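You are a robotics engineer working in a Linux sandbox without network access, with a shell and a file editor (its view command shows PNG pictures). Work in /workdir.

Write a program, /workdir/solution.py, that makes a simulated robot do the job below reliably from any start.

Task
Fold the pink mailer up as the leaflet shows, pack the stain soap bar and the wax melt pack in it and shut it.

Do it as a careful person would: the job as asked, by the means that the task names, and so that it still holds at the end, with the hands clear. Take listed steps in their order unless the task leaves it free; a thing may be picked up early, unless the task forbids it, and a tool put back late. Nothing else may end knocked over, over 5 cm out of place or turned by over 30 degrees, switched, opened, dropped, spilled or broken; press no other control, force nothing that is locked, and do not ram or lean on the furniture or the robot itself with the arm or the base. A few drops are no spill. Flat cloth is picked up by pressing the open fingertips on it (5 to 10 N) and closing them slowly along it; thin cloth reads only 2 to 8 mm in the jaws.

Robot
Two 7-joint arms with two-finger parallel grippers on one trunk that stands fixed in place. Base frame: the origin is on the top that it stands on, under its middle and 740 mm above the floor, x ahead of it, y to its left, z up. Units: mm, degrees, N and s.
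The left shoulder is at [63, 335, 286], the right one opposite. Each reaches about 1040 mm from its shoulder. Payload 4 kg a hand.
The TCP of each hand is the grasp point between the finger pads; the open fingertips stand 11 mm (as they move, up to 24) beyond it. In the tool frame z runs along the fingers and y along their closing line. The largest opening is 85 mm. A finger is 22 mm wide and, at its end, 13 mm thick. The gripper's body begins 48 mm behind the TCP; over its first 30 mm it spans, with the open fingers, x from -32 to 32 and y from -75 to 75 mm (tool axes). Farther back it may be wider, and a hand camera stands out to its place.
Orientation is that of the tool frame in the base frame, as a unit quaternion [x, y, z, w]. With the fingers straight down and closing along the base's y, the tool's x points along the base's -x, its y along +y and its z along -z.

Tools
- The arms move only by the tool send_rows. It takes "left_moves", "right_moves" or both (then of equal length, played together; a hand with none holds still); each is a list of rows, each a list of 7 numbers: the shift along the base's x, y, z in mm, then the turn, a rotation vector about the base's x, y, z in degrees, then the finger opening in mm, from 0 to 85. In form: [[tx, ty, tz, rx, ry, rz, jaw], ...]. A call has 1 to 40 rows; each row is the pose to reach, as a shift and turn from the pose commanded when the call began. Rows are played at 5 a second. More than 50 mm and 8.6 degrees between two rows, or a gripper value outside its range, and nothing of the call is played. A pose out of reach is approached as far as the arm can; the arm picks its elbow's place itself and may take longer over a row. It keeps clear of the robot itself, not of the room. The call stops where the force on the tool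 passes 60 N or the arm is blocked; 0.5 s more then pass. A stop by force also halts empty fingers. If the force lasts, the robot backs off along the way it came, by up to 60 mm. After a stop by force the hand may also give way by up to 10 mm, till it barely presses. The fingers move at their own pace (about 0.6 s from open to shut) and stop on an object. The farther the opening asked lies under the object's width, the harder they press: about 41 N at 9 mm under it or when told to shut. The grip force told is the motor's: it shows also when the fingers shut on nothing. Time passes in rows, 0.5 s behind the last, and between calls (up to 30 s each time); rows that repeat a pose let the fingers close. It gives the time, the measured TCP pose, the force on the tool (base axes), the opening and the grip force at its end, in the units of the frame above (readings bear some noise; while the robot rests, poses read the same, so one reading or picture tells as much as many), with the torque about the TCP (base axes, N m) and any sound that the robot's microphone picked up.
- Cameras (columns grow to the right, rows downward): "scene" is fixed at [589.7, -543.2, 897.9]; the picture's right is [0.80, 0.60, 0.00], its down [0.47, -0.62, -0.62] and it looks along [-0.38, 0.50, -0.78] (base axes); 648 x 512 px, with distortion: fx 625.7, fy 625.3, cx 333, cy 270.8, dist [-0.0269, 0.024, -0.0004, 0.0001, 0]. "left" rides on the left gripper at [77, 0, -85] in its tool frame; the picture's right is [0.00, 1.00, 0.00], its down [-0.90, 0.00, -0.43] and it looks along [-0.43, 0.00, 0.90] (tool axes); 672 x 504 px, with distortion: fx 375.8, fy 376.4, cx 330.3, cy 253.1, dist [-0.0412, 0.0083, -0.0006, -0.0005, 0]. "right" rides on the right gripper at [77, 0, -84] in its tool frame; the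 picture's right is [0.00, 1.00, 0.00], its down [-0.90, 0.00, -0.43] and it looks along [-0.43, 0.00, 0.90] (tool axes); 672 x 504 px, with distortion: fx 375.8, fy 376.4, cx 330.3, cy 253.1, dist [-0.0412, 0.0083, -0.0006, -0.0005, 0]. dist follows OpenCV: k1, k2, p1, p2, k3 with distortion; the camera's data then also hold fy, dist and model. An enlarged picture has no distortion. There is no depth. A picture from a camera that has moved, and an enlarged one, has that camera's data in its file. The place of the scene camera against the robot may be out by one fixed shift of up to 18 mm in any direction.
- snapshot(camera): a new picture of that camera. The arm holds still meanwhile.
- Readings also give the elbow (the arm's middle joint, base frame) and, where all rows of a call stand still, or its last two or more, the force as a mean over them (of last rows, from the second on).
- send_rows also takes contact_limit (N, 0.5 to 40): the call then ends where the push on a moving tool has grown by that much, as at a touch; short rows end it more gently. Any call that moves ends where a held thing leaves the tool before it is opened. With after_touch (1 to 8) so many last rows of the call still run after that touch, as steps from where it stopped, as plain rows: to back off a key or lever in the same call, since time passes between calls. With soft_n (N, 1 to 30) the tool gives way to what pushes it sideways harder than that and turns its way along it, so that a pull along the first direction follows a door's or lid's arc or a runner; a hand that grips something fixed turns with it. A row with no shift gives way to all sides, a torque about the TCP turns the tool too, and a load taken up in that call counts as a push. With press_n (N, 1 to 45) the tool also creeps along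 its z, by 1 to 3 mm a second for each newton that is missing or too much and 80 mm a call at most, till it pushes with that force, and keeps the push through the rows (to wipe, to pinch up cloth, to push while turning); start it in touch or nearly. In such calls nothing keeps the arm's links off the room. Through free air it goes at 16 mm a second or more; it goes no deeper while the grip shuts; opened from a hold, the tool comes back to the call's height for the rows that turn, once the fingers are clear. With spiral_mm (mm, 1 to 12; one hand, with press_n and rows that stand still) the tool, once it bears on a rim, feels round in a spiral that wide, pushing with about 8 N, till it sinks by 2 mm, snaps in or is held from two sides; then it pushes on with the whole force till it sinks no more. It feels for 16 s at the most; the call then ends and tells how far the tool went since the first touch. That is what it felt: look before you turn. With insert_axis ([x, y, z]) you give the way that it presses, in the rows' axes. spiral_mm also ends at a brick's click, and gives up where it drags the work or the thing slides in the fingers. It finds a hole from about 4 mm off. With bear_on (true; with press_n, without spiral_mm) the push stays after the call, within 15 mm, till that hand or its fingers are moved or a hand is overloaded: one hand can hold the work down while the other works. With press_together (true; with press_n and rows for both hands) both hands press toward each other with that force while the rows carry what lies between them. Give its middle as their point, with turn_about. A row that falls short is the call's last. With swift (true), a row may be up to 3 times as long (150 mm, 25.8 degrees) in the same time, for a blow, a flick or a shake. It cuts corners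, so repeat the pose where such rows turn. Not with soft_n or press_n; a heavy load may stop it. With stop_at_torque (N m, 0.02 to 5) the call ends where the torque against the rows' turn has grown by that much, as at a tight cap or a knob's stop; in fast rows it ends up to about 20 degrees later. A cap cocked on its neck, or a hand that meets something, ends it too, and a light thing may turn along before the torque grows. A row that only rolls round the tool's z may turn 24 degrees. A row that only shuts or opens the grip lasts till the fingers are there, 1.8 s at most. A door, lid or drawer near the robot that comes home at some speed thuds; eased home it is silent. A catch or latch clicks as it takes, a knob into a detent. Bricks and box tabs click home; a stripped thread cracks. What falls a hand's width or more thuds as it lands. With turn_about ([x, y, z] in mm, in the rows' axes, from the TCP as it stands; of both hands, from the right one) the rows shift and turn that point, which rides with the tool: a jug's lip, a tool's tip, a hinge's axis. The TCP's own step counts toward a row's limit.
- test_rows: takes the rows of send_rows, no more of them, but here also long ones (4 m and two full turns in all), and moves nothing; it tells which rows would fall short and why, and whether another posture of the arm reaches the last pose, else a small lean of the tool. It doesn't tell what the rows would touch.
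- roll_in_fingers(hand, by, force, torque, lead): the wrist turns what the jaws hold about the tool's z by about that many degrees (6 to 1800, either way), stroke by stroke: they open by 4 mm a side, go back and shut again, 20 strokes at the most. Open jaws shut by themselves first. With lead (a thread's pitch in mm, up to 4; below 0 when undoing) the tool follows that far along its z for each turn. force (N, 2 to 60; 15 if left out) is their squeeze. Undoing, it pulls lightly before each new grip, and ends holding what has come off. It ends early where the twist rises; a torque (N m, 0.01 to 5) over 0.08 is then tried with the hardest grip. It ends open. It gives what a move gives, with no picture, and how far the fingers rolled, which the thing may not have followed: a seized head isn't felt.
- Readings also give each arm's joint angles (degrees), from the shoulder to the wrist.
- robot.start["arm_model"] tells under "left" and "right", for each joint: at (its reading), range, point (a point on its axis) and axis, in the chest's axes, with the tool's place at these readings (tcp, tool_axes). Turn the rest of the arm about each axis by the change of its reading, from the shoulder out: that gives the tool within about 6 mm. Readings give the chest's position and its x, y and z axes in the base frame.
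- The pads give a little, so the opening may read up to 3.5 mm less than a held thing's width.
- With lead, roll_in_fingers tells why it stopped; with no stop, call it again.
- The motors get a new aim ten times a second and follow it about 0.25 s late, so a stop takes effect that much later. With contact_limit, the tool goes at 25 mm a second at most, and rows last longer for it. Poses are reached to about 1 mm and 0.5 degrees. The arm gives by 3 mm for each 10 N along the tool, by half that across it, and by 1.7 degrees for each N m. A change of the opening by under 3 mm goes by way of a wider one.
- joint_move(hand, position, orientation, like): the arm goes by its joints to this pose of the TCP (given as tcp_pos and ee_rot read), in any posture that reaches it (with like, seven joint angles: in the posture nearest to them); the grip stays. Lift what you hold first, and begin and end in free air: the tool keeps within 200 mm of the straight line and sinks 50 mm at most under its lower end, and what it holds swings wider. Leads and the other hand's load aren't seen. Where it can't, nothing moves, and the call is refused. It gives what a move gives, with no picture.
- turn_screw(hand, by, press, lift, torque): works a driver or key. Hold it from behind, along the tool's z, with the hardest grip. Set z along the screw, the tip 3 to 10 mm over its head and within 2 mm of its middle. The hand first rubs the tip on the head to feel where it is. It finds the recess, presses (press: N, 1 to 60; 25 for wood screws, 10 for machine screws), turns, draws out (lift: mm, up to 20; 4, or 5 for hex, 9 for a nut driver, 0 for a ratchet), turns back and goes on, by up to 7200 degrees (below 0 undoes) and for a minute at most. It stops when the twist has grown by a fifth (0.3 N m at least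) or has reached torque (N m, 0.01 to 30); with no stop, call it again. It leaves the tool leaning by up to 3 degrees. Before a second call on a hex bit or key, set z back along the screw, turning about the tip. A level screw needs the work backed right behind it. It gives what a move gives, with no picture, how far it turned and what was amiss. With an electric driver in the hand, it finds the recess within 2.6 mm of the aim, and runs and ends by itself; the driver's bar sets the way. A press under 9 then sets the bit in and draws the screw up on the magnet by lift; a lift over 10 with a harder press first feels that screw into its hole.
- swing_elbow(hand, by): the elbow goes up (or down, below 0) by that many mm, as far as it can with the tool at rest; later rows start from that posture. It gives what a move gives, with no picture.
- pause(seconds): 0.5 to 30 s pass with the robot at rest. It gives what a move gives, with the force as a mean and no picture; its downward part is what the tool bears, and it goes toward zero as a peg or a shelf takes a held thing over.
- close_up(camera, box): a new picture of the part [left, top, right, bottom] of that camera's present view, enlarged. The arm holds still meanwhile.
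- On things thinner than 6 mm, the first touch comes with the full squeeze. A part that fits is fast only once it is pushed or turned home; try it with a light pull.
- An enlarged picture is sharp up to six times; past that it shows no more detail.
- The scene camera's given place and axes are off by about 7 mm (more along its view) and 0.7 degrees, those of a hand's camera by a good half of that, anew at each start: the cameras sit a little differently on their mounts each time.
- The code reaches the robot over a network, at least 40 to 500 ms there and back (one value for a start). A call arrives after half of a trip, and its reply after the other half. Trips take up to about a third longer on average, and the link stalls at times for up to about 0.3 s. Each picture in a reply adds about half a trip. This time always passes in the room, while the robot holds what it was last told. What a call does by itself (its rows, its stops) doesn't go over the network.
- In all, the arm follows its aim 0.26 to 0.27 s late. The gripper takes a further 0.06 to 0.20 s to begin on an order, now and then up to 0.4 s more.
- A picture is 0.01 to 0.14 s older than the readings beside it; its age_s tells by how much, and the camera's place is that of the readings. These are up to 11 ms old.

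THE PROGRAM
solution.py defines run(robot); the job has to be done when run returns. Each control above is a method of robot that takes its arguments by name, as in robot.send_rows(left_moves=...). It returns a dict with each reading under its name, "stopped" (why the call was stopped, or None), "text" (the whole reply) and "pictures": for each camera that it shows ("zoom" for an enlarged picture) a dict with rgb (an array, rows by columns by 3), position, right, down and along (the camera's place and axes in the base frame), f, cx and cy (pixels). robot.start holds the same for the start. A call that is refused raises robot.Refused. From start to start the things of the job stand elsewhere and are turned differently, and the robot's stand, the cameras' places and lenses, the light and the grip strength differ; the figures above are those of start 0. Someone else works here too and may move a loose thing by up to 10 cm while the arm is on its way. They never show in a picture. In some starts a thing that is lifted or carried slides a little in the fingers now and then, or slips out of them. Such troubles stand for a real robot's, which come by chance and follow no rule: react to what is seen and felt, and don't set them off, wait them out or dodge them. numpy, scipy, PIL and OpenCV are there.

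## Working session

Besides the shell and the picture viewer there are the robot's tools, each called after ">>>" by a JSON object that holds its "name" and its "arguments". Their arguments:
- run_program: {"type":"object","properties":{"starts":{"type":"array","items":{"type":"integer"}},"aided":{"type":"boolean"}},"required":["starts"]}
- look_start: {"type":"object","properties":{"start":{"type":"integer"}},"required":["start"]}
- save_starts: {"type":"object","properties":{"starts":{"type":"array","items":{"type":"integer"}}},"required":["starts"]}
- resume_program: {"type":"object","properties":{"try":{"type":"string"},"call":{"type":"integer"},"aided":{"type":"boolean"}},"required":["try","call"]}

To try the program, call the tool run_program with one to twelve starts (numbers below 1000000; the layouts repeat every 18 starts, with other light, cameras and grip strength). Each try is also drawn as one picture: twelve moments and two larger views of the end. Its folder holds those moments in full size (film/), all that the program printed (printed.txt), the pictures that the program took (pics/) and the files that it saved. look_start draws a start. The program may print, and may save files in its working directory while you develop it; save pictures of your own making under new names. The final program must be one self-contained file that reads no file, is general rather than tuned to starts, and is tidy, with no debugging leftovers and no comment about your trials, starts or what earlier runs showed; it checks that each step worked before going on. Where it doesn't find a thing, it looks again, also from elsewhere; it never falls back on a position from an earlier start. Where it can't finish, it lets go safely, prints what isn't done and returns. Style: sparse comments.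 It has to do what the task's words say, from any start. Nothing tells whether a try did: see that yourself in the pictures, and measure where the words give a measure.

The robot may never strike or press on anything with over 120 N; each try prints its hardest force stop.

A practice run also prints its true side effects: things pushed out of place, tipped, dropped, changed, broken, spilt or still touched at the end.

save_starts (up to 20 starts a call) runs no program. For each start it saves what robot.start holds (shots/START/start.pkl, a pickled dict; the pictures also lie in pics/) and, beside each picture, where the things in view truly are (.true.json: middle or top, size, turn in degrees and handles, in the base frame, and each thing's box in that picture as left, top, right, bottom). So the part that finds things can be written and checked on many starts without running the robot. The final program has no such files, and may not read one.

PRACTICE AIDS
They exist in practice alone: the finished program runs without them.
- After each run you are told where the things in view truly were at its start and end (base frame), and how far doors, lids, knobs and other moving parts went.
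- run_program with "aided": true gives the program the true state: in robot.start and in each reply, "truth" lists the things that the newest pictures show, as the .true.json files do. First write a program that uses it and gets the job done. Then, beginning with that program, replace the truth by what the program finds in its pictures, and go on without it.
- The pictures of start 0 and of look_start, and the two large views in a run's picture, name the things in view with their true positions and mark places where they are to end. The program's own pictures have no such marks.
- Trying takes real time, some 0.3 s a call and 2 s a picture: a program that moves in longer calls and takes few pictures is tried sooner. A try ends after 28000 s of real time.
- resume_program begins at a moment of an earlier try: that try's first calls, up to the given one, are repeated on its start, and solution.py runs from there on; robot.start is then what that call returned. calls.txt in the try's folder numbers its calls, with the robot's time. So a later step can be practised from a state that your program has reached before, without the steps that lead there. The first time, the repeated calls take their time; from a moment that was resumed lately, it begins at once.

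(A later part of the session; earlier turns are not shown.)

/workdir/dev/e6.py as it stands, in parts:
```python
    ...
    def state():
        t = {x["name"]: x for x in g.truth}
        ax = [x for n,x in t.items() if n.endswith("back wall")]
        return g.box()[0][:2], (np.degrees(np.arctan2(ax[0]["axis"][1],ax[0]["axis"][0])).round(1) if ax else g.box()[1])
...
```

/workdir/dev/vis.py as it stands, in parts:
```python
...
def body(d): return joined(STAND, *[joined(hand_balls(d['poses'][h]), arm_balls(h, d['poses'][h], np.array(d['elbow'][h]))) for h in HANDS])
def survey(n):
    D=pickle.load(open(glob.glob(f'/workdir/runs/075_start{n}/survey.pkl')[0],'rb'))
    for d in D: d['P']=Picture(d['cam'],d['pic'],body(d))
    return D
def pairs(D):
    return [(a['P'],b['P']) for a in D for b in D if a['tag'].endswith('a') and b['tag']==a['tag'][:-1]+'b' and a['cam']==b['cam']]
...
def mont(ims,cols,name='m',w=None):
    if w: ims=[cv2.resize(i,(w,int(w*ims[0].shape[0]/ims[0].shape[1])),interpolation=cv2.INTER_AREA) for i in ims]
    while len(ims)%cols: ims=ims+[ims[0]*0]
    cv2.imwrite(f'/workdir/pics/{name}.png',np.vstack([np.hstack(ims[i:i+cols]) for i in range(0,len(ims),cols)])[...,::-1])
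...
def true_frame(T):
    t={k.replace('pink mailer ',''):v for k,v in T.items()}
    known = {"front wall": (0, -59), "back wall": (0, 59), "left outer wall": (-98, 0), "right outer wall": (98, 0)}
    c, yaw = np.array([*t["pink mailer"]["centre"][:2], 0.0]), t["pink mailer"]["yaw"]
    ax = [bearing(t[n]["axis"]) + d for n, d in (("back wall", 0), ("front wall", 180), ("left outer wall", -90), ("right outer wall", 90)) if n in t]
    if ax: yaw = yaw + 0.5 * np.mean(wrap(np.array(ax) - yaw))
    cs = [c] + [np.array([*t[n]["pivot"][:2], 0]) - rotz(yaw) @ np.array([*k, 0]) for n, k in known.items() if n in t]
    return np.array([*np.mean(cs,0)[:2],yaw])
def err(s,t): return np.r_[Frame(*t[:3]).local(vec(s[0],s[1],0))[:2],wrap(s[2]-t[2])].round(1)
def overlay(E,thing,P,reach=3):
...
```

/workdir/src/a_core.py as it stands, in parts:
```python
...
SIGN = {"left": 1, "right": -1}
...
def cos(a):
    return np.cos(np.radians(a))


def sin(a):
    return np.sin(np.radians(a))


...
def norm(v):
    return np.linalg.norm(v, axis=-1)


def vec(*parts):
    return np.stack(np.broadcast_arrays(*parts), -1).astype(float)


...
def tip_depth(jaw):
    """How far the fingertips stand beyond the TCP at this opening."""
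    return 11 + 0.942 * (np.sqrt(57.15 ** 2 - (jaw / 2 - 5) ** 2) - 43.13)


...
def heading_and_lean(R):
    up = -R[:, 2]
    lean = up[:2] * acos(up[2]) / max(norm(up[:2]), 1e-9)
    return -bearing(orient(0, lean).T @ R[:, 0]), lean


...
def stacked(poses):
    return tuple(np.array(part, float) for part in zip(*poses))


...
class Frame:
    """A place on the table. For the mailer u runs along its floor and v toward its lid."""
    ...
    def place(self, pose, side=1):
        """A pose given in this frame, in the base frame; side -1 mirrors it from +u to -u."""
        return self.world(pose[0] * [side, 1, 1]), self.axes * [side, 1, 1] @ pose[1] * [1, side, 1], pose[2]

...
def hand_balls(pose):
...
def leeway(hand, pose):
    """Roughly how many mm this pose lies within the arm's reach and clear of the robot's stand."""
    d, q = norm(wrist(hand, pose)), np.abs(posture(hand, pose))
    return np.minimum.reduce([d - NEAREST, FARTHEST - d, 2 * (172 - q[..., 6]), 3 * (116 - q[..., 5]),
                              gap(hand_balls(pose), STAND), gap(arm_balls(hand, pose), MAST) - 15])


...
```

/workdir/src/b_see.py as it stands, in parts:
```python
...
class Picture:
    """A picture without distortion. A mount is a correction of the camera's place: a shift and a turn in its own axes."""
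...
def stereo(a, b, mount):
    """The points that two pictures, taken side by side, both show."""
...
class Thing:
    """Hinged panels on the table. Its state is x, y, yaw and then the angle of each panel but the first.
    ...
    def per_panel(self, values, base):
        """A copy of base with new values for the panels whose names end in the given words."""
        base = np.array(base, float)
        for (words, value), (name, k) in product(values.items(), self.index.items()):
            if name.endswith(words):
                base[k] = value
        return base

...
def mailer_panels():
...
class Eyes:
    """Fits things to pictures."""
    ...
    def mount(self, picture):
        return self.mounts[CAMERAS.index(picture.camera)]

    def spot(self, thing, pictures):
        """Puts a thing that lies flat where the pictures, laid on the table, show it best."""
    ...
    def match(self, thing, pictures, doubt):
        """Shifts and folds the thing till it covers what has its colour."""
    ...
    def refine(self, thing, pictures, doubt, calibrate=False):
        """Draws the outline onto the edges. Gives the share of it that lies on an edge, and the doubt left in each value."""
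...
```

```bash
cd /workdir && grep "==" runs/072_start9/log.txt | cut -c1-210; ls runs/072_start0 runs/072_start10 | grep look | tr '\n' ' '
```

```text
  == start #3  [228.8, 3.8] 75.0 tilt 0
  == flat #9  [228.8, 3.8] 75.0 tilt 0
  == front #24 F=58 [229.0, 3.8] 75.0 tilt 0
  == pinched #30 F=90 [229.0, 4.0] 75.3 tilt 0
  == p1 #34 F=92 [370.2, 52.4] 90.0 tilt 2
  == work #47 B=55 F=90 [296.0, -0.2] 90.0 tilt 0
  == released #57  [296.0, 0.0] 90.0 tilt 0
  == overbent #73  [295.7, 0.0] 90.0 tilt 0
  == ears1 #90 rbe=68 rfe=69 [295.7, 0.0] 90.0 tilt 0
  == ears2 #102 lbe=69 lfe=68 rbe=68 rfe=68 [295.7, 0.0] 90.0 tilt 0
  == held1 #111 B=68 F=69 lbe=69 lfe=68 rfe=68 [296.0, 0.0] 90.0 tilt 0
  == creased1 #132 B=64 F=65 lbe=69 lfe=68 rbe=68 rfe=69 ri=3 ro=41 rt=45 [296.0, -11.0] 90.0 tilt 2
  == clamped #138 lbe=68 lfe=66 rbe=78 rfe=77 ri=3 ro=40 rt=45 [296.0, -11.0] 90.0 tilt 2
  == rolled1 #152 lbe=65 lfe=63 rbe=90 rfe=90 ri=99 ro=90 rt=80 [295.7, -11.7] 90.0 tilt 0
  == seated1 #161 B=88 F=87 lfe=63 rbe=90 rfe=90 ri=86 ro=90 rt=94 [295.8, -11.5] 90.0 tilt 0
  == held2 #176 B=85 F=85 lbe=90 lfe=90 rbe=90 ri=86 ro=90 rt=93 [295.9, -11.2] 90.3 tilt 0
  == creased2 #200 B=85 F=85 lfe=90 li=23 lt=25 rbe=90 rfe=90 ri=86 ro=90 rt=93 [295.9, -11.5] 90.3 tilt 0
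  == rolled2 #214 lbe=90 lfe=90 li=101 lo=90 lt=79 rbe=90 rfe=90 ri=86 ro=90 rt=93 [296.0, -11.3] 90.0 tilt 0
  == tray #224 lbe=90 lfe=90 li=87 lo=90 lt=92 rbe=90 rfe=90 ri=86 ro=90 rt=93 [296.0, -11.7] 90.0 tilt 0
  == over #229 B=85 F=85 lfe=90 li=87 lo=90 lt=92 rbe=90 ro=90 [296.0, -11.6] 90.0 tilt 0
  == packed #241 lbe=90 lfe=90 li=87 lo=90 lt=92 rbe=90 rfe=90 ri=86 ro=90 rt=93 [298.0, -2.7] 91.1 tilt 0
  == over #246 B=85 F=85 lbe=90 rbe=90 rfe=90 ri=86 ro=90 rt=93 [298.0, -2.5] 91.1 tilt 0
  == packed #258 lbe=90 lfe=90 li=87 lo=90 lt=92 rbe=90 rfe=90 ri=86 ro=90 rt=93 [305.3, -10.0] 94.3 tilt 0
  == wing1 #265 F=85 lbe=90 lfe=90 li=87 lo=90 lt=92 rfe=90 ri=86 ro=90 rt=93 [305.3, -10.1] 94.3 tilt 0
  == wing1done #277 B=88 F=85 lbe=90 lfe=90 li=87 lo=90 lt=92 rt=93 rw=52 [306.0, -10.3] 94.0 tilt 0
  == wing2 #285 B=88 F=85 lt=92 rbe=90 rfe=90 ri=86 ro=90 rt=93 rw=52 [306.0, -10.2] 94.0 tilt 0
  == flap #305 F=85 L=8 T=46 lo=90 lt=93 lw=51 rbe=90 rfe=90 ri=86 ro=90 rt=94 rw=50 [307.3, -11.1] 95.1 tilt 0
  == wingsin #311 L=52 T=45 lfe=90 li=86 lo=90 lt=93 lw=88 rfe=90 ri=86 ro=90 rt=94 rw=88 [310.0, -9.0] 95.1 tilt 0
  == shut #330 B=91 F=85 L=91 T=88 lfe=90 li=86 lo=90 lt=93 lw=89 rfe=90 ri=86 ro=90 rt=94 rw=89 [302.2, -10.0] 92.9 tilt 0
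look_003_start.pkl look_007_flat.pkl look_022_front.pkl look_028_pinched.pkl look_032_p1.pkl look_045_work.pkl look_055_released.pkl look_068_overbent.pkl look_085_ears1.pkl look_097_ears2.pkl look_106_held1.pkl look_127_creased1.pkl look_133_clamped.pkl look_147_rolled1.pkl look_156_seated1.pkl look_171_held2.pkl look_195_creased2.pkl look_209_rolled2.pkl look_219_tray.pkl look_224_over.pkl look_231_slipped.pkl look_238_slipped.pkl look_245_slipped.pkl look_251_slipped.pkl look_257_slipped.pkl look_263_slipped.pkl look_268_failed.pkl look_003_start.pkl look_007_flat.pkl look_022_front.pkl look_028_pinched.pkl look_032_p1.pkl look_045_work.pkl look_055_released.pkl look_068_overbent.pkl look_085_ears1.pkl look_097_ears2.pkl look_106_held1.pkl look_127_creased1.pkl look_133_clamped.pkl look_146_rolled1.pkl look_155_seated1.pkl look_170_held2.pkl look_194_creased2.pkl look_207_rolled2.pkl look_217_tray.pkl look_222_over.pkl look_234_packed.pkl look_239_over.pkl look_251_packed.pkl look_256_failed.pkl 
```

View /workdir/pics/m.png

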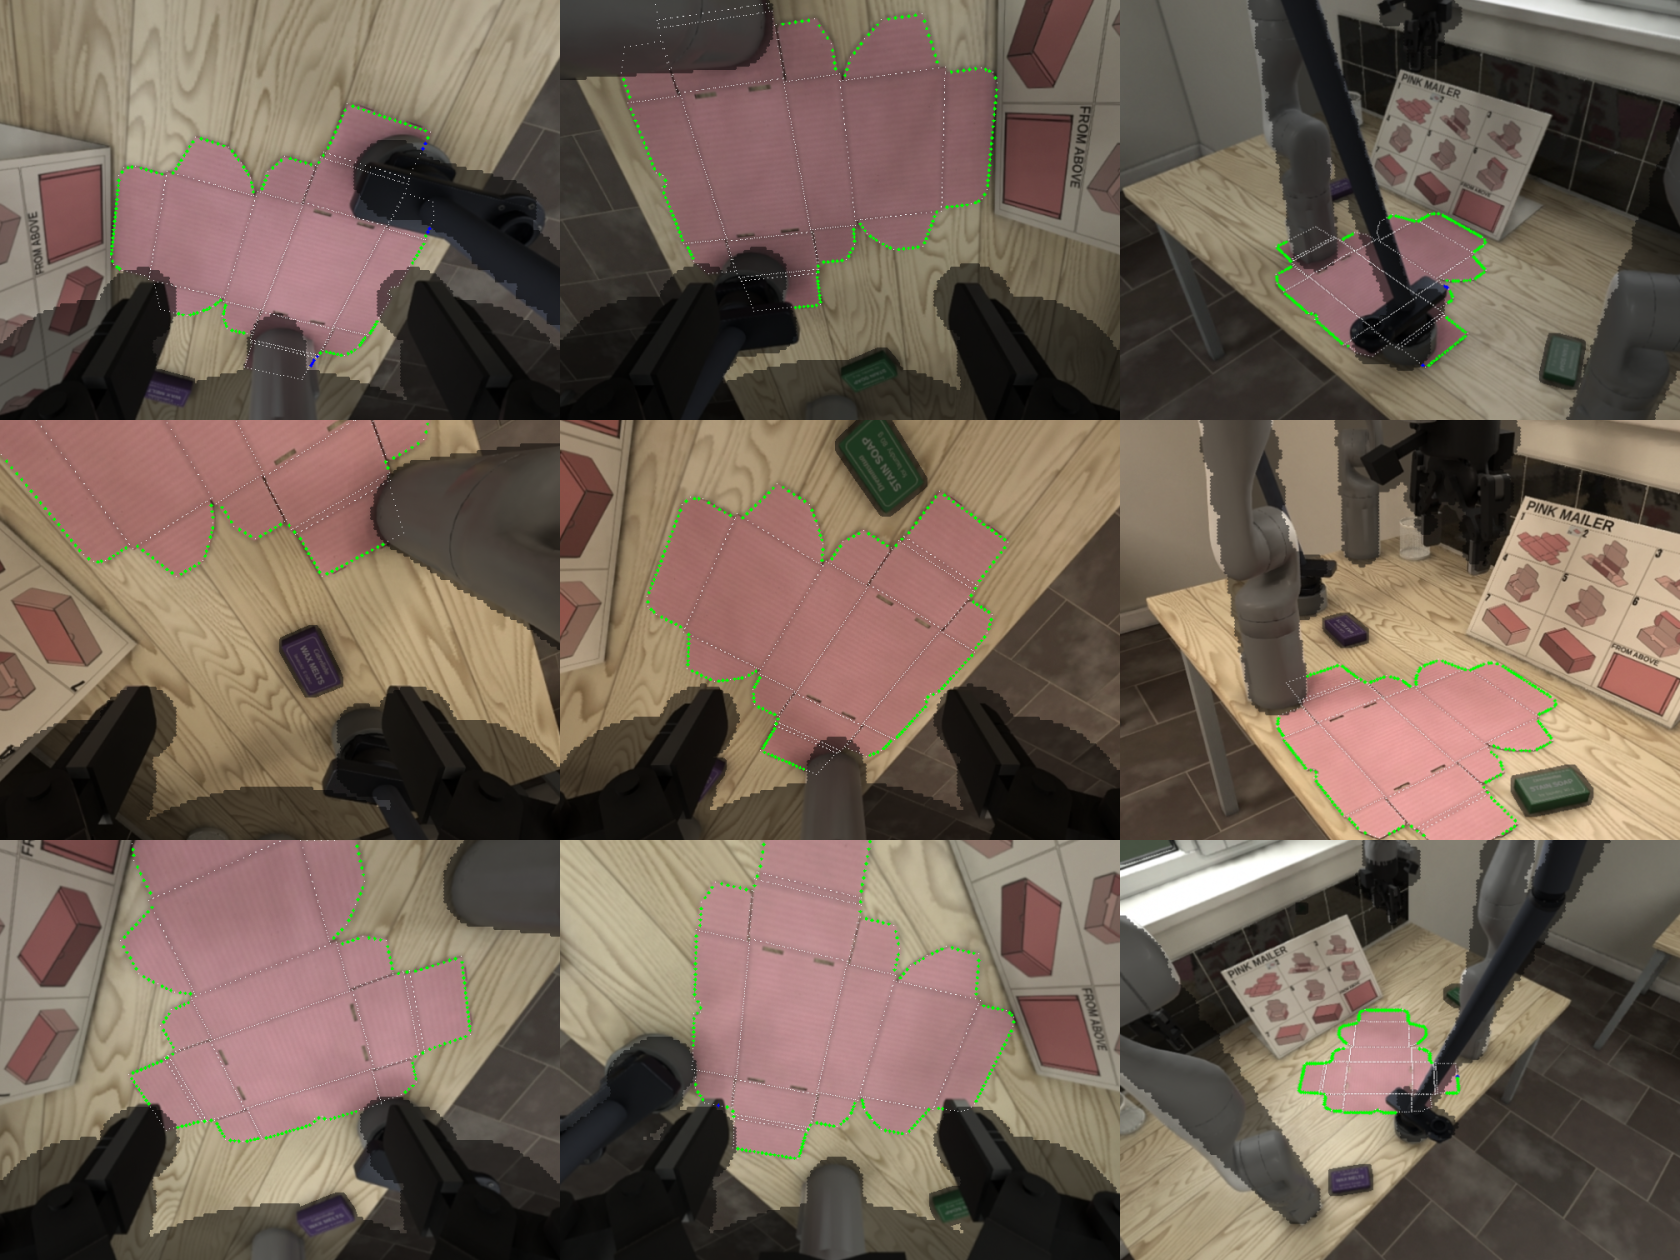

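```bash
cd /workdir && cat >> dev/vis.py <<'EOF'
def looks(run):
    out=[]
    for f in sorted(glob.glob(f'/workdir/runs/{run}/look_*.pkl')):
        d=pickle.load(open(f,'rb')); d['name']=f.split('look_')[1][4:-4]; out.append(d)
    return out
def pics_of(d): 
    b=body(d); return [Picture(c,p,b) for c,p in d['pics'].items()]
NAMES={'front wall':'front','back wall':'back','lid':'lid','tuck flap':'flap'}
for _a,_b in (('left','right'),('right','left')):
    NAMES.update({f'{_a} front ear':f'{_b} front ear',f'{_a} back ear':f'{_b} back ear',f'{_a} outer wall':f'{_b} outer',f'{_a} wall top':f'{_b} top',f'{_a} inner wall':f'{_b} inner',f'{_a} lid wing':f'{_b} wing'})
def true_folds(truth): return {NAMES[t['name'][12:]]:t['now'] for t in truth if 'now' in t and t['name'][12:] in NAMES}
EOF
cat > /tmp/t2.py <<'EOF'
exec(open('/workdir/dev/vis.py').read())
np.set_printoptions(suppress=True,linewidth=200,precision=1)
run=sys.argv[1]; L=looks(run); E=Eyes(); M=Thing('mailer','pink',mailer_panels(),3)
Ps=pics_of(L[0])+pics_of(L[1]); E.spot(M,Ps); q,left=E.refine(M,Ps,M.per_panel({},np.r_[20,20,5,np.zeros(16)]),True)
print(err(M.state,true_frame({t['name']:t for t in L[0]['truth']})),q,E.mounts.ravel())
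ex={'front':{'front':(50,10)},'pinched':{'front':(90,3)},'p1':{},'work':{'back':(55,8),'lid':(0,3)},'released':{'front':(55,10),'back':(55,5)},'overbent':{'front':(75,6),'back':(75,6)},
'ears1':{'left front ear':(68,10),'left back ear':(68,10),'front':(70,6),'back':(70,6)},'ears2':{'right front ear':(68,10),'right back ear':(68,10),'front':(70,6),'back':(70,6)},'held1':{},
'creased1':{'left outer':(45,15),'left top':(45,15),'left inner':(10,15),'front':(67,6),'back':(67,6)},'clamped':{'front':(88,5),'back':(88,5)},'rolled1':{'left outer':(90,2),'left top':(85,5),'left inner':(95,5),'left front ear':(90,0),'left back ear':(90,0)},
'seated1':{'front':(86,3),'back':(86,3),'left top':(92,0),'left inner':(88,0)},'held2':{'right front ear':(90,8),'right back ear':(90,8)},'creased2':{'right outer':(10,20),'right top':(30,15),'right inner':(20,15)},
'rolled2':{'right outer':(90,2),'right top':(85,5),'right inner':(95,5)},'tray':{},'wing1done':{'left wing':(50,10)},'flap':{'right wing':(50,10),'flap':(50,10),'lid':(7,5)},'wingsin':{'lid':(52,5),'wing':(88,3)},'shut':{'lid':(90,5),'flap':(88,3),'back':(90,2)}}
rng=np.random.default_rng(1); ims=[]; known={}
for d in L[2:]:
    T={t['name']:t for t in d['truth']}
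    if 'pink mailer' not in T: continue
    tf=true_frame(T); e=ex.get(d['name'],{}); Ps=pics_of(d); t=time.time()
    M.state=M.per_panel({k:v[0] for k,v in e.items()},M.state); M.state[:3]=tf+rng.normal(size=3)*[6,6,2]
    doubt=M.per_panel({k:v[1] for k,v in e.items()},np.r_[8,8,3,np.where(M.state[3:]!=0,2,0)]); e0=err(M.state,tf)
    if len(sys.argv)>2: E.match(M,Ps,doubt)
    e1=err(M.state,tf); t1=time.time()
    q,left=E.refine(M,Ps,doubt); tr=true_folds(d['truth'])
    print(f"{d['name']:10}",e0,e1,err(M.state,tf),round(q,2),left[:3],round(t1-t,1),round(time.time()-t1,1),' '.join(f"{''.join(w[0] for w in k.split())}={M[k]:.0f}/{v:.0f}" for k,v in tr.items() if abs(M[k]-v)>3))
    if d['name'] in sys.argv[-1].split(','): ims+=[overlay(E,M,P) for P in Ps]
if ims: mont(ims,3,w=560)
EOF
python3 /tmp/t2.py 072_start9 m overbent,held2,tray,shut
```

```text
[ 2.3 -0.7 -0. ] 0.975 [ 3.8  4.8  4.8  0.1 -0.1 -0.   0.2 -2.8  5.6 -0.1 -0.2  0.   6.6 -7.5 20.3 -0.4 -0.1 -0.2]
front      [ 5.3 -0.7  0.7] [ 0.9  2.9 -0.3] [-0.2  1.3 -0.7] 0.91 [0.4 0.5 0.1] 0.3 0.1 f=63/58
pinched    [3.3 8.9 0.9] [4.6 3.9 0.5] [2.2 0.6 0.1] 0.91 [0.5 1.1 0.2] 0.3 0.1 
p1         [3.5 3.2 0.7] [5.5 1.9 0.2] [ 2.5 -0.4 -0. ] 0.98 [0.4 0.5 0.2] 0.3 0.2 
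work       [ 0.2 -1.8  1.1] [3.4 3.7 0.8] [1.5 0.3 0.2] 0.97 [0.4 0.6 0.2] 0.4 0.2 
released   [-1.   4.4 -1. ] [ 1.6  0.5 -0.6] [ 1.4 -0.8 -0.3] 1.0 [0.4 0.4 0.1] 0.4 0.2 
overbent   [ 0.2 -3.6 -0.6] [ 0.2  1.7 -0.5] [ 1.1 -0.4 -0.2] 1.0 [0.3 0.4 0.1] 0.3 0.2 
ears1      [-1.5  4.7  0. ] [ 0.2 -1.6 -0. ] [ 0.7 -1.7 -0.3] 0.8 [0.3 0.4 0.1] 0.4 0.2 lbe=63/68
ears2      [7.8 1.7 2. ] [ 1.5 -0.9 -0.4] [ 1.1 -1.5 -0.3] 0.94 [0.3 0.4 0.1] 0.4 0.2 lbe=63/68
held1      [-11.3  16.3  -0.3] [ 0.6  0.9 -0.8] [ 1.2 -1.1 -0.1] 0.94 [0.4 0.5 0.1] 0.4 0.1 
creased1   [1.3 2.5 0.4] [0.5 0.6 0.4] [ 0.1 -0.5  0.2] 0.85 [0.5 0.6 0.2] 0.4 0.1 li=-1/3 lo=45/41
clamped    [ -6.7 -12.7  -0.8] [-2.6  1.9  2.2] [-0.3 -1.5  0.7] 0.93 [0.4 0.7 0.2] 0.4 0.1 li=-1/3 lo=45/40 lfe=67/77 lbe=65/78
rolled1    [  3.9 -12.3   1.3] [ 1.5 -0.5  1.3] [ 0.3 -1.5  0.8] 0.92 [0.4 0.6 0.2] 0.4 0.2 lt=86/80 rfe=67/63 rbe=71/65 li=95/99
seated1    [-9.9  3.1  0.3] [-0.2 -1.  -0.2] [ 1.  -0.7  0.1] 0.95 [0.3 0.5 0.1] 0.4 0.2 rfe=67/63
held2      [-7.4 -0.6 -1.4] [ 2.  -2.5 -0.5] [ 1.6 -0.9  0.1] 0.99 [0.4 0.5 0.2] 0.4 0.1 l=-3/0
creased2   [-5.7  0.5 -0.2] [-4.  -2.4 -0. ] [-0.4 -1.1 -0.2] 0.98 [0.3 0.8 0.2] 0.5 0.1 lo=93/90 ri=18/23
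rolled2    [ 0.2 -0.6 -1. ] [ 0.2 -0.6 -1.1] [ 1.6 -1.1  0.2] 0.83 [0.4 0.4 0.3] 0.5 0.2 rt=85/79 ri=95/101
tray       [ 5.3 -3.6  0.6] [0.5 0.3 0.3] [ 1.4 -0.6  0. ] 0.99 [0.3 0.5 0.3] 0.6 0.2 rt=85/92 ri=95/87
over       [ 4.4  4.9 -1. ] [2.7 1.  1.4] [3.6 0.4 0.6] 0.99 [0.4 0.5 0.3] 0.5 0.1 rt=85/92 ri=95/87
packed     [-6.5 -5.2  1.8] [ 0.5 -1.4  0.1] [ 1.4 -0.9 -0. ] 1.0 [0.3 0.5 0.3] 0.5 0.2 rt=80/92 ri=95/87
over       [-7.5  0.3 -0.6] [-1.5 -0.4 -1.3] [-1.1 -1.3 -0.3] 0.99 [0.4 0.4 0.3] 0.5 0.2 
packed     [ 1.6 -0.4 -2. ] [-1.  -0.2 -0.1] [ 0.8 -0.6 -0.1] 0.99 [0.3 0.5 0.3] 0.5 0.1 rt=78/92 ri=96/87
wing1      [ 1.7  6.5 -0.9] [ 1.3 -0.8 -0.6] [ 0.9 -0.4 -0.6] 0.99 [0.4 0.5 0.3] 0.6 0.2 rt=77/92 ri=97/87 lo=93/90
wing1done  [ 4.4 -1.7 -3.3] [ 2.3 -0.  -0.2] [ 1.3  0.4 -0. ] 0.93 [0.3 0.4 0.3] 0.6 0.1 rt=77/92 ri=96/87
wing2      [ 7.2 -2.  -0.6] [ 2.5 -0.9  0.5] [ 2.2 -0.6  0.2] 0.96 [0.4 0.6 0.3] 0.6 0.2 rt=77/92
flap       [4.9 4.4 0.5] [4.1 0.2 0.3] [ 3.2 -0.5 -0.4] 0.97 [0.4 0.5 0.3] 0.8 0.2 lw=56/50 rt=77/93 f=89/85 l=11/8
wingsin    [-2.5 -5.2 -3. ] [ 0.9  0.2 -0.9] [ 2.6 -1.3  0.3] 0.86 [0.9 0.4 0.5] 0.6 0.2 rt=78/93 lo=93/90 ri=96/86
shut       [-2.6  0.8  1.6] [2.8 0.  0.9] [ 3.3 -0.3  0.1] 0.99 [0.3 0.6 0.3] 0.7 0.2 rt=78/93 ri=96/86 f=89/85
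```

View /workdir/pics/m.png

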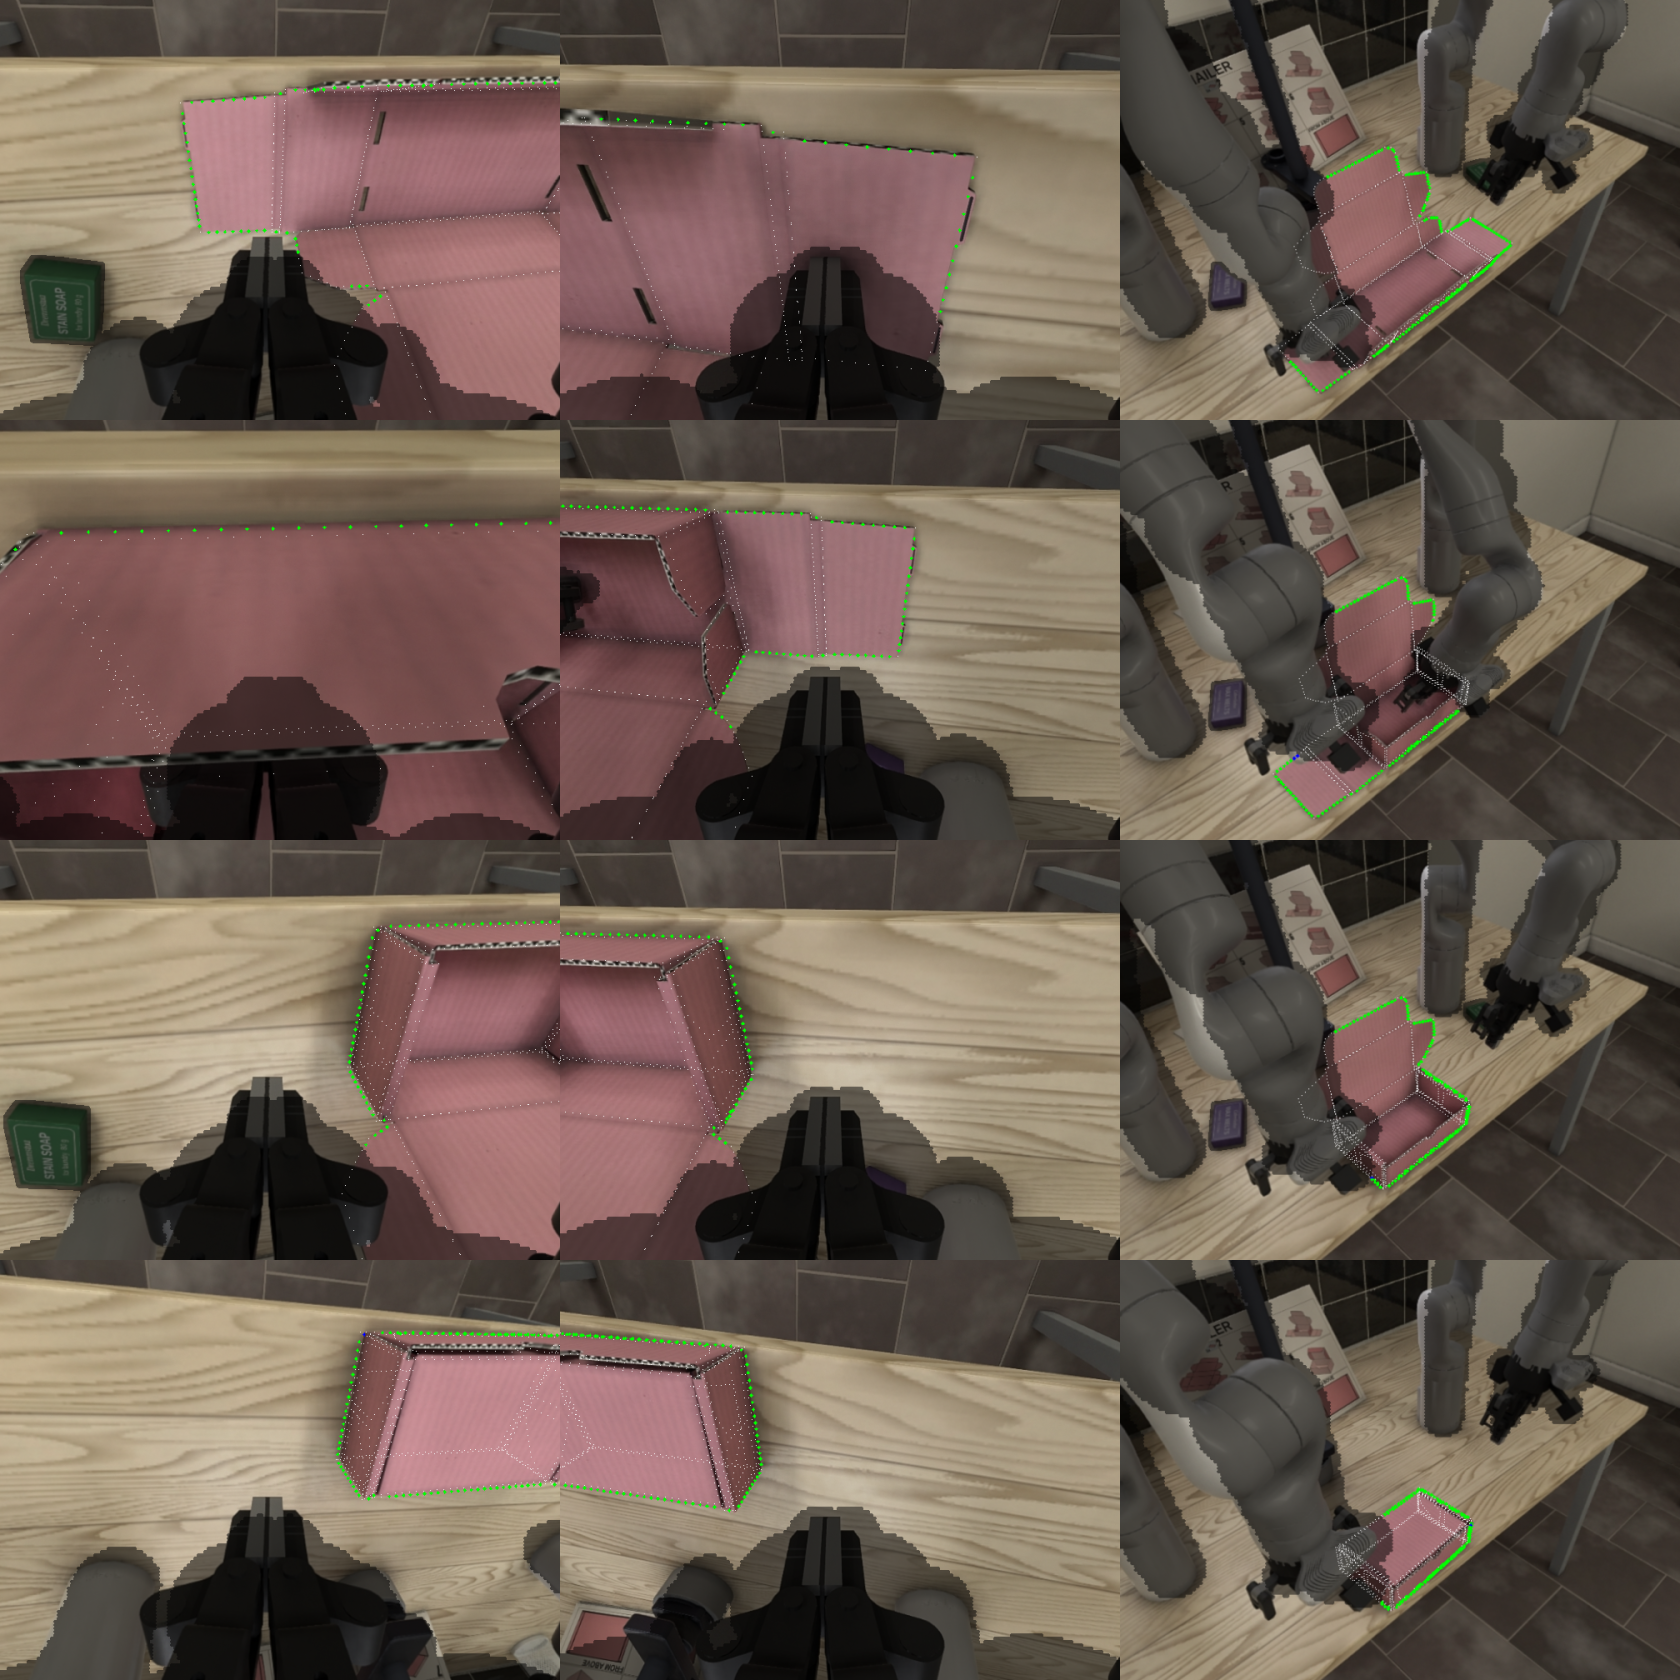

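```bash
cd /workdir && cat > /tmp/t3.py <<'EOF'
exec(open('/tmp/t2.py').read().split("rng=")[0])
rng=np.random.default_rng(1); res=[]
for d in L[2:]:
    T={t['name']:t for t in d['truth']}
    if 'pink mailer' not in T or d['name']=='slipped': continue
    tf=true_frame(T); e=ex.get(d['name'],{}); Ps=pics_of(d)
    base=M.per_panel({k:v[0] for k,v in e.items()},M.state); line=''
    doubt=M.per_panel({k:v[1] for k,v in e.items()},np.r_[8,8,3,np.where(base[3:]!=0,2,0)])
    for off in (100,50,20,0):
        a=rng.uniform(0,360); M.state=base.copy(); M.state[:3]=tf+[off*cos(a),off*sin(a),rng.normal()*off/8]
        E.match(M,Ps,doubt); q,left=E.refine(M,Ps,doubt); e1=err(M.state,tf); line+=f' | {off}: {norm(e1[:2]):3.0f} {e1[2]:4.1f} q{q:.2f}'
        if q<0.75:
            M.state[3:]=base[3:]; E.match(M,Ps,np.r_[40,40,10,0*doubt[3:]]); E.match(M,Ps,doubt); q,left=E.refine(M,Ps,doubt); e1=err(M.state,tf); line+=f' > {norm(e1[:2]):3.0f} q{q:.2f}'
    print(f"{d['name']:10}",line)
EOF
python3 /tmp/t3.py 072_start0; python3 /tmp/t3.py 072_start10 | head -12
```

```text
[-0.6 -1.9 -0.2] 0.9911816578483245 [  5.5   0.5  -0.9   0.2  -0.2  -0.    0.6  -0.9   4.2   0.1  -0.1   0.2  -1.2 -10.5   1.6   0.3  -0.1  -1.1]
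front       | 100:   3  0.4 q0.94 | 50:   3  0.4 q0.94 | 20:   3  0.4 q0.93 | 0:   3  0.4 q0.93
pinched     | 100:   1  0.2 q0.91 | 50:   1  0.1 q0.91 | 20:   1  0.2 q0.91 | 0:   2  0.0 q0.91
p1          | 100:   3 -0.6 q0.88 | 50:   2 -0.4 q0.86 | 20:   3 -0.7 q0.87 | 0:   3 -0.7 q0.86
work        | 100:   1  0.4 q0.98 | 50:   1  0.2 q0.98 | 20:   1  0.3 q0.99 | 0:   1  0.5 q0.98
released    | 100:   2 -0.4 q0.91 | 50:   2 -0.4 q1.00 | 20:   2 -0.4 q1.00 | 0:   2 -0.4 q1.00
overbent    | 100:   2 -0.4 q1.00 | 50:   2 -0.4 q1.00 | 20:   2 -0.4 q1.00 | 0:   2 -0.4 q1.00
ears1       | 100:   5  0.4 q0.81 | 50:   2 -0.4 q0.98 | 20:   2 -0.3 q0.99 | 0:   2 -0.3 q0.99
ears2       | 100:   2 -0.4 q0.95 | 50:   3 -0.4 q0.95 | 20:   2 -0.4 q0.95 | 0:   2 -0.4 q0.95
held1       | 100:   2 -0.2 q1.00 | 50:   2 -0.2 q1.00 | 20:   3 -0.2 q1.00 | 0:   3 -0.2 q1.00
creased1    | 100:   3 -0.1 q0.93 | 50:   4 -0.1 q0.91 | 20:   4 -0.2 q0.93 | 0:   4 -0.2 q0.92
clamped     | 100:   2 -0.0 q0.97 | 50:   3  0.1 q0.95 | 20:   2  0.0 q0.95 | 0:   2  0.0 q0.94
rolled1     | 100:   2 -0.0 q0.99 | 50:   2 -0.1 q0.98 | 20:   2 -0.1 q0.98 | 0:   2 -0.1 q1.00
seated1     | 100:   2 -0.3 q0.96 | 50:   2 -0.3 q0.95 | 20:   2 -0.2 q0.95 | 0:   2 -0.2 q0.94
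held2       | 100:   2 -0.9 q0.99 | 50:   2 -0.9 q0.99 | 20:   2 -0.9 q0.99 | 0:   2 -0.9 q0.99
creased2    | 100:   2 -0.3 q0.78 | 50:   2 -0.4 q0.98 | 20:   2 -0.3 q0.99 | 0:   2 -0.3 q0.97
rolled2     | 100:   3 -0.4 q0.82 | 50:   3 -0.4 q0.82 | 20:   3 -0.5 q0.82 | 0:   3 -0.3 q0.81
tray        | 100:   1 -0.5 q0.96 | 50:   1 -0.5 q0.98 | 20:   1 -0.5 q0.97 | 0:   1 -0.5 q0.97
over        | 100:  11  0.2 q0.33 >  36 q0.31 | 50:  43  1.0 q0.31 >  37 q0.32 | 20:  29  1.7 q0.33 >  33 q0.32 | 0:  25  2.0 q0.32 >  40 q0.33
failed      | 100:  14  0.0 q0.20 >  36 q0.18 | 50:  19  0.3 q0.24 >  31 q0.21 | 20:  24  0.1 q0.22 >  35 q0.21 | 0:  21  0.3 q0.21 >  37 q0.19
[-1.1 -0.7 -0.1] 0.9819376026272578 [-0.8 -0.4  1.2 -0.   0.2  0.  -2.  -0.8  7.8  0.   0.  -0.2  4.2 -4.1  1.5  0.1 -0.1 -0. ]
front       | 100:   1 -0.6 q0.97 | 50:   1 -0.6 q0.97 | 20:   1 -0.6 q0.97 | 0:   1 -0.6 q0.97
pinched     | 100:   3 -0.2 q0.90 | 50:   3 -0.3 q0.90 | 20:   2 -0.2 q0.89 | 0:   3 -0.2 q0.90
p1          | 100:   2 -0.1 q0.94 | 50:   2 -0.3 q0.90 | 20:   2 -0.3 q0.90 | 0:   2 -0.3 q0.92
work        | 100:   2  0.0 q0.97 | 50:   2  0.1 q0.90 | 20:   2  0.1 q0.93 | 0:   2  0.1 q0.93
released    | 100:   1  0.1 q0.97 | 50:   1  0.1 q0.97 | 20:   1  0.1 q0.97 | 0:   1  0.1 q0.97
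overbent    | 100:   1  0.1 q0.89 | 50:   1  0.1 q0.92 | 20:   1  0.1 q0.92 | 0:   1  0.1 q0.89
ears1       | 100:   1  0.2 q0.90 | 50:   0  0.2 q1.00 | 20:   0  0.2 q1.00 | 0:   1  0.2 q1.00
ears2       | 100:   1  0.2 q0.98 | 50:   1  0.2 q0.98 | 20:   1  0.2 q0.97 | 0:   1  0.2 q0.98
held1       | 100:   0 -0.0 q0.96 | 50:   0 -0.0 q0.94 | 20:   0 -0.0 q0.97 | 0:   0 -0.0 q0.97
creased1    | 100:  30  8.7 q0.35 >   3 q0.83 | 50:   3  0.3 q0.83 | 20:   3  0.2 q0.83 | 0:   3  0.4 q0.80
clamped     | 100:   1  0.5 q0.93 | 50:   2  0.6 q0.93 | 20:   2  0.6 q0.92 | 0:   2  0.6 q0.91
```

```bash
cd /workdir
cat > /tmp/r.py <<'EOF'
exec(open('/workdir/dev/vis.py').read())
np.set_printoptions(suppress=True,linewidth=170,precision=1)
ims=[]
for n in (25,24,19,32,21):
    D=survey(n); E=Eyes(); E.mounts=pickle.load(open(f'/tmp/cal{n}.pkl','rb'))[0]
    out=[]
    for a,b in pairs(D):
        P=stereo(a,b,E.mount(a)); near=np.abs(P[:,2])<25
        out.append((P,a.position)); print(n,a.camera,len(P),near.sum(),np.median(P[near,2]).round(1) if near.any() else None,end=' | ')
    print()
    pickle.dump(out,open(f'/tmp/st{n}.pkl','wb'))
    im=np.zeros((167,125,3),np.uint8)
    def cnt(P): return np.histogram2d(P[:,1],P[:,0],[np.arange(-1002,1003,12),np.arange(-400,1101,12)])[0]
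    allp=np.concatenate([P for P,_ in out])
    fl=np.concatenate([(c+(P-c)*(c[2]/(c[2]-P[:,2]))[:,None])[np.abs(P[:,2]+740)<70] for P,c in out])
    im[...,1]=np.clip(cnt(allp[np.abs(allp[:,2])<12])*12,0,200); im[...,2]=np.clip(cnt(fl)*12,0,255); im[...,0]=np.clip(cnt(allp[(allp[:,2]>35)&(allp[:,2]<300)])*12,0,255)
    ims.append(cv2.resize(im.transpose(1,0,2)[::-1,::-1],None,fx=3,fy=3,interpolation=cv2.INTER_NEAREST))
mont(ims,3)
EOF
python3 /tmp/r.py
```

```text
25 left 51431 27411 -3.0 | 25 right 48993 25241 -3.1 | 25 left 132907 76651 4.0 | 25 right 114587 102307 -2.6 | 25 left 59906 43618 4.5 | 25 right 45151 38162 -4.2 | 25 left 112590 48243 0.4 | 25 right 157651 153053 5.7 | 
24 left 131321 83876 -2.4 | 24 right 157021 146082 1.3 | 24 left 133262 106902 3.2 | 24 right 117449 98475 -2.7 | 24 left 161980 126196 -2.3 | 24 right 103310 89824 3.2 | 24 left 93861 78153 -2.3 | 24 right 76996 74396 0.7 | 
19 left 81693 49214 6.1 | 19 right 52539 38304 3.8 | 19 left 155308 146008 -0.9 | 19 right 146747 119892 -2.1 | 19 left 70327 62608 6.2 | 19 right 77074 57751 -1.6 | 19 left 161260 149639 -1.1 | 19 right 129558 103128 3.9 | 
32 left 124723 96334 1.2 | 32 right 78871 60446 -2.5 | 32 left 154245 126200 2.0 | 32 right 51170 7311 -2.5 | 32 left 120232 105802 1.1 | 32 right 83917 51421 -6.3 | 32 left 124493 117216 -0.3 | 32 right 89166 63020 -2.8 | 
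21 left 53001 0 None | 21 right 40771 15939 -3.6 | 21 left 89995 54713 -2.6 | 21 right 80511 45560 -3.5 | 21 left 60798 37919 4.5 | 21 right 42537 19585 -1.8 | 21 left 74014 41588 -1.3 | 21 right 107119 83356 -2.4 | 
```

View /workdir/pics/m.png

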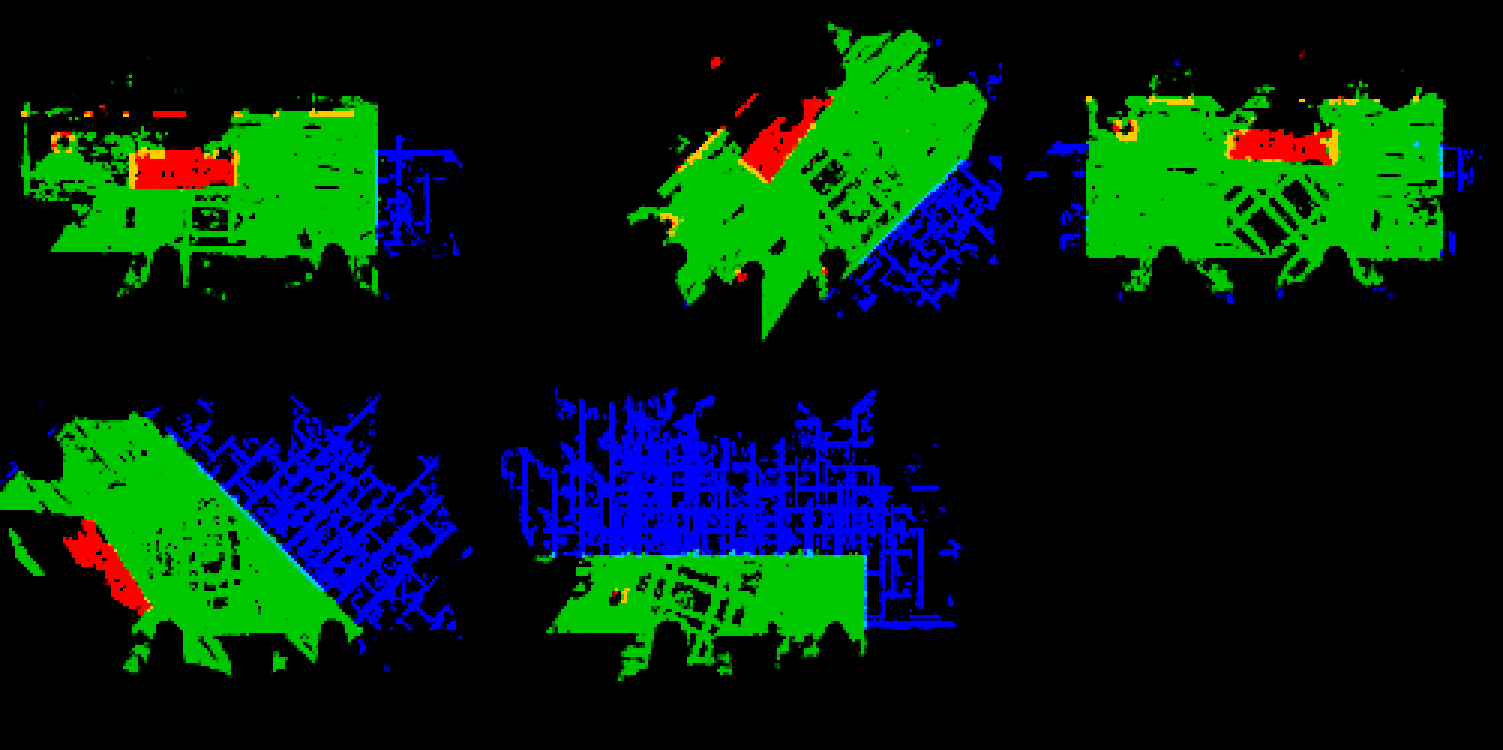

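```bash
cd /workdir && cat > /tmp/k.py <<'EOF'
exec(open('/workdir/dev/vis.py').read())
np.set_printoptions(suppress=True,linewidth=170,precision=0)
rec=pickle.load(open('dev/rec.pkl','rb')); print(rec[0][:3],len(rec))
rng=np.random.default_rng(0); N=400
y=rng.uniform(-320,320,N); F=Frame(rng.uniform(260,330,N)[:,None],y[:,None],(90-y/12+rng.normal(size=N)*12)[:,None])
ops={}
for st,op,h,p in rec:
    ops.setdefault(op,[]).append((p[0]*[SIGN[h],1,1],np.diag([SIGN[h],1,1])@p[1]@np.diag([1,SIGN[h],1]),p[2]) if False else p)
for op,ps in ops.items():
    P=stacked(ps); W=F.place(P,1); W=(W[0],W[1],np.broadcast_to(W[2],W[0].shape[:2]))
    l=np.concatenate([leeway('left',tuple(a[i:i+40] for a in W)) for i in range(0,N,40)]); m=np.clip(l.min(1),-35,20); l=np.clip(l,-35,20)
    sel=[]; cur=np.full(N,20.)
    while (cur-m).max()>7 and len(sel)<6:
        k=np.argmin((np.minimum(cur[:,None],l)-m[:,None]).__pow__(2).sum(0)); sel.append(k); cur=np.minimum(cur,l[:,k])
    b=hand_balls(P); ext=[np.argmax((b[0]@vec(*d)+b[1]).max(1)) for d in ((0,-1,0),(1,0,0),(0.7,-0.7,0))]
    def show(k):
        p=ps[k]; hd,ln=heading_and_lean(p[1]); t=p[0]+p[1][:,2]*tip_depth(p[2]); return f"({t[0]:.0f},{t[1]:.0f},{t[2]:.0f},{hd:.0f},{ln[0]:.0f},{ln[1]:.0f})"
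    print(op,len(ps),f"ok{(m>-10).mean():.2f}",' '.join(map(show,sel)),'EXT',' '.join(map(show,sorted(set(ext)-set(sel)))))
EOF
python3 /tmp/k.py
```

```text
('front', 'front', 'left') 600
front 6 ok0.28 (-229,-166,150,-75,-8,-2) (0,25,-6,135,-18,5) EXT (200,0,200,-90,-0,-0)
bear 36 ok0.28 (-55,95,-2,80,-12,22) (-182,-0,15,-90,-8,-6) (182,0,-6,-90,8,-6) (-95,-35,80,-90,-8,-30) EXT (182,0,15,-90,8,-6) (95,-35,80,-90,8,-30) (95,-35,62,-90,8,-30)
bend_up 72 ok0.59 (-248,0,-3,-180,-0,-3) (248,-0,-3,0,-0,-3) (-173,0,26,-180,-0,-3) (173,0,26,0,-0,-3) EXT (60,-141,14,-90,-0,-0) (248,-0,14,0,-0,-3)
pinch_wall 24 ok0.68 (-180,-0,11,-90,-0,-0) (182,0,12,-90,-0,-0) EXT (30,-73,16,180,-0,-0)
tilt_floor 43 ok0.05 (30,149,82,180,-0,26) (-270,70,150,-60,-5,-8) (-55,95,-2,80,-12,22) EXT (30,-58,26,180,-0,-0) (30,-59,10,180,-0,-0)
look 10 ok0.62 (-190,-25,120,-90,-8,-10) EXT (190,-25,120,-90,8,-10)
back 2 ok1.00  EXT (30,-59,23,180,-0,-0)
overbend_back 17 ok0.49 (20,16,31,-90,-0,20) (65,184,192,-90,-0,-0) (20,70,200,-90,-0,10) EXT (65,184,239,-90,-0,-0) (20,-15,180,-90,-0,18)
overbend_front 13 ok0.96 (-20,-86,90,-90,-0,-0) (-20,-23,20,-90,-0,-0) (-20,-130,20,-90,-0,-0) EXT 
fold_ears 42 ok0.31 (-200,-20,90,-180,-30,-24) (-75,-22,13,-50,-5,4) (75,-22,13,-130,5,4) (-168,95,16,-180,-35,-24) (148,92,16,-0,35,-24) EXT (200,-20,90,-0,30,-24) (185,60,50,0,34,-24) (-142,-92,14,-90,-12,-26)
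ears 3 ok0.68 (-182,-0,38,-90,-8,-6) (-182,-0,-6,-90,-8,-6) EXT 
side1 9 ok0.71 (-105,-0,65,-180,-10,-0) (182,0,-7,-90,8,-6) (-105,-0,117,-180,-10,-0) EXT (-45,-2,-6,-90,-12,-8)
crease_side 54 ok0.62 (-161,-0,6,-90,-0,-0) (158,0,6,-90,-28,-0) (161,0,6,-90,-0,-0) (-160,-0,6,-90,14,0) (-167,-0,18,-90,-0,-0) (162,0,6,-90,-14,-0) EXT (167,0,18,-90,-0,-0)
clamp_walls 12 ok0.75 (-105,-0,55,-180,-10,-0) (-105,-20,95,-180,-10,-0) EXT 
free_side 14 ok0.51 (-215,0,135,-90,-20,-5) (-98,-0,69,-90,-0,-0) (123,0,64,-90,-0,-0) (215,-0,135,-90,20,-5) (-123,-0,64,-90,-0,-0) EXT 
roll_side 40 ok0.36 (-212,-1,60,-90,-35,-9) (-84,-0,17,-90,-0,-0) (94,0,7,-90,-0,-0) (78,-1,71,-90,35,-9) EXT (212,-1,60,-90,35,-9)
flatten_ears 24 ok0.70 (-146,25,32,-90,-8,-24) (-85,-22,32,-90,-8,-0) EXT (-85,22,32,-90,-8,-24) (-52,45,32,-90,-8,-24) (-52,-44,32,-90,-8,-0)
side2 14 ok0.62 (-190,-25,120,-90,-8,-10) EXT (95,-0,60,-90,6,-25) (190,-25,120,-90,8,-10)
pack1 24 ok0.01 (-218,229,15,58,19,30) (353,114,15,-107,-9,-29) (-250,-33,106,-90,-0,-25) (-218,229,55,58,19,30) EXT (250,-33,106,-90,-0,-25) (353,114,55,-107,-9,-29)
fold_wing 46 ok0.69 (-123,52,179,179,-15,-4) (123,54,144,1,15,-4) (-123,54,144,179,-15,-4) EXT (123,52,179,1,15,-4) (111,29,139,-48,10,-15) (89,20,138,-88,1,-19)
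lid 9 ok0.58 (-200,-40,180,-90,-6,-10) EXT (-95,-35,62,-90,-8,-30) (190,-50,120,-90,8,-20)
fold_flap 21 ok0.13 (-45,-52,201,170,-19,-64) (-220,-0,200,-55,-30,-8) EXT (-45,65,184,169,-19,-69)
tuck_wings 26 ok0.34 (-86,-7,107,-76,-46,-44) (-115,54,150,-59,-40,-10) (72,42,147,-121,40,-9) (-170,52,154,-59,-40,-10) EXT (170,52,154,-121,40,-10) (71,-8,108,-104,46,-44) (86,-7,107,-104,46,-44)
tuck_flap 37 ok0.00 (-140,17,151,-76,-46,-44) (22,85,46,90,-0,8) (-26,-25,154,-178,-22,11) EXT (160,23,159,-104,46,-44) (-40,-71,147,173,-23,-33)
shut 2 ok0.58 (-200,-20,160,-90,-10,-10) EXT (200,-20,160,-90,10,-10)
```

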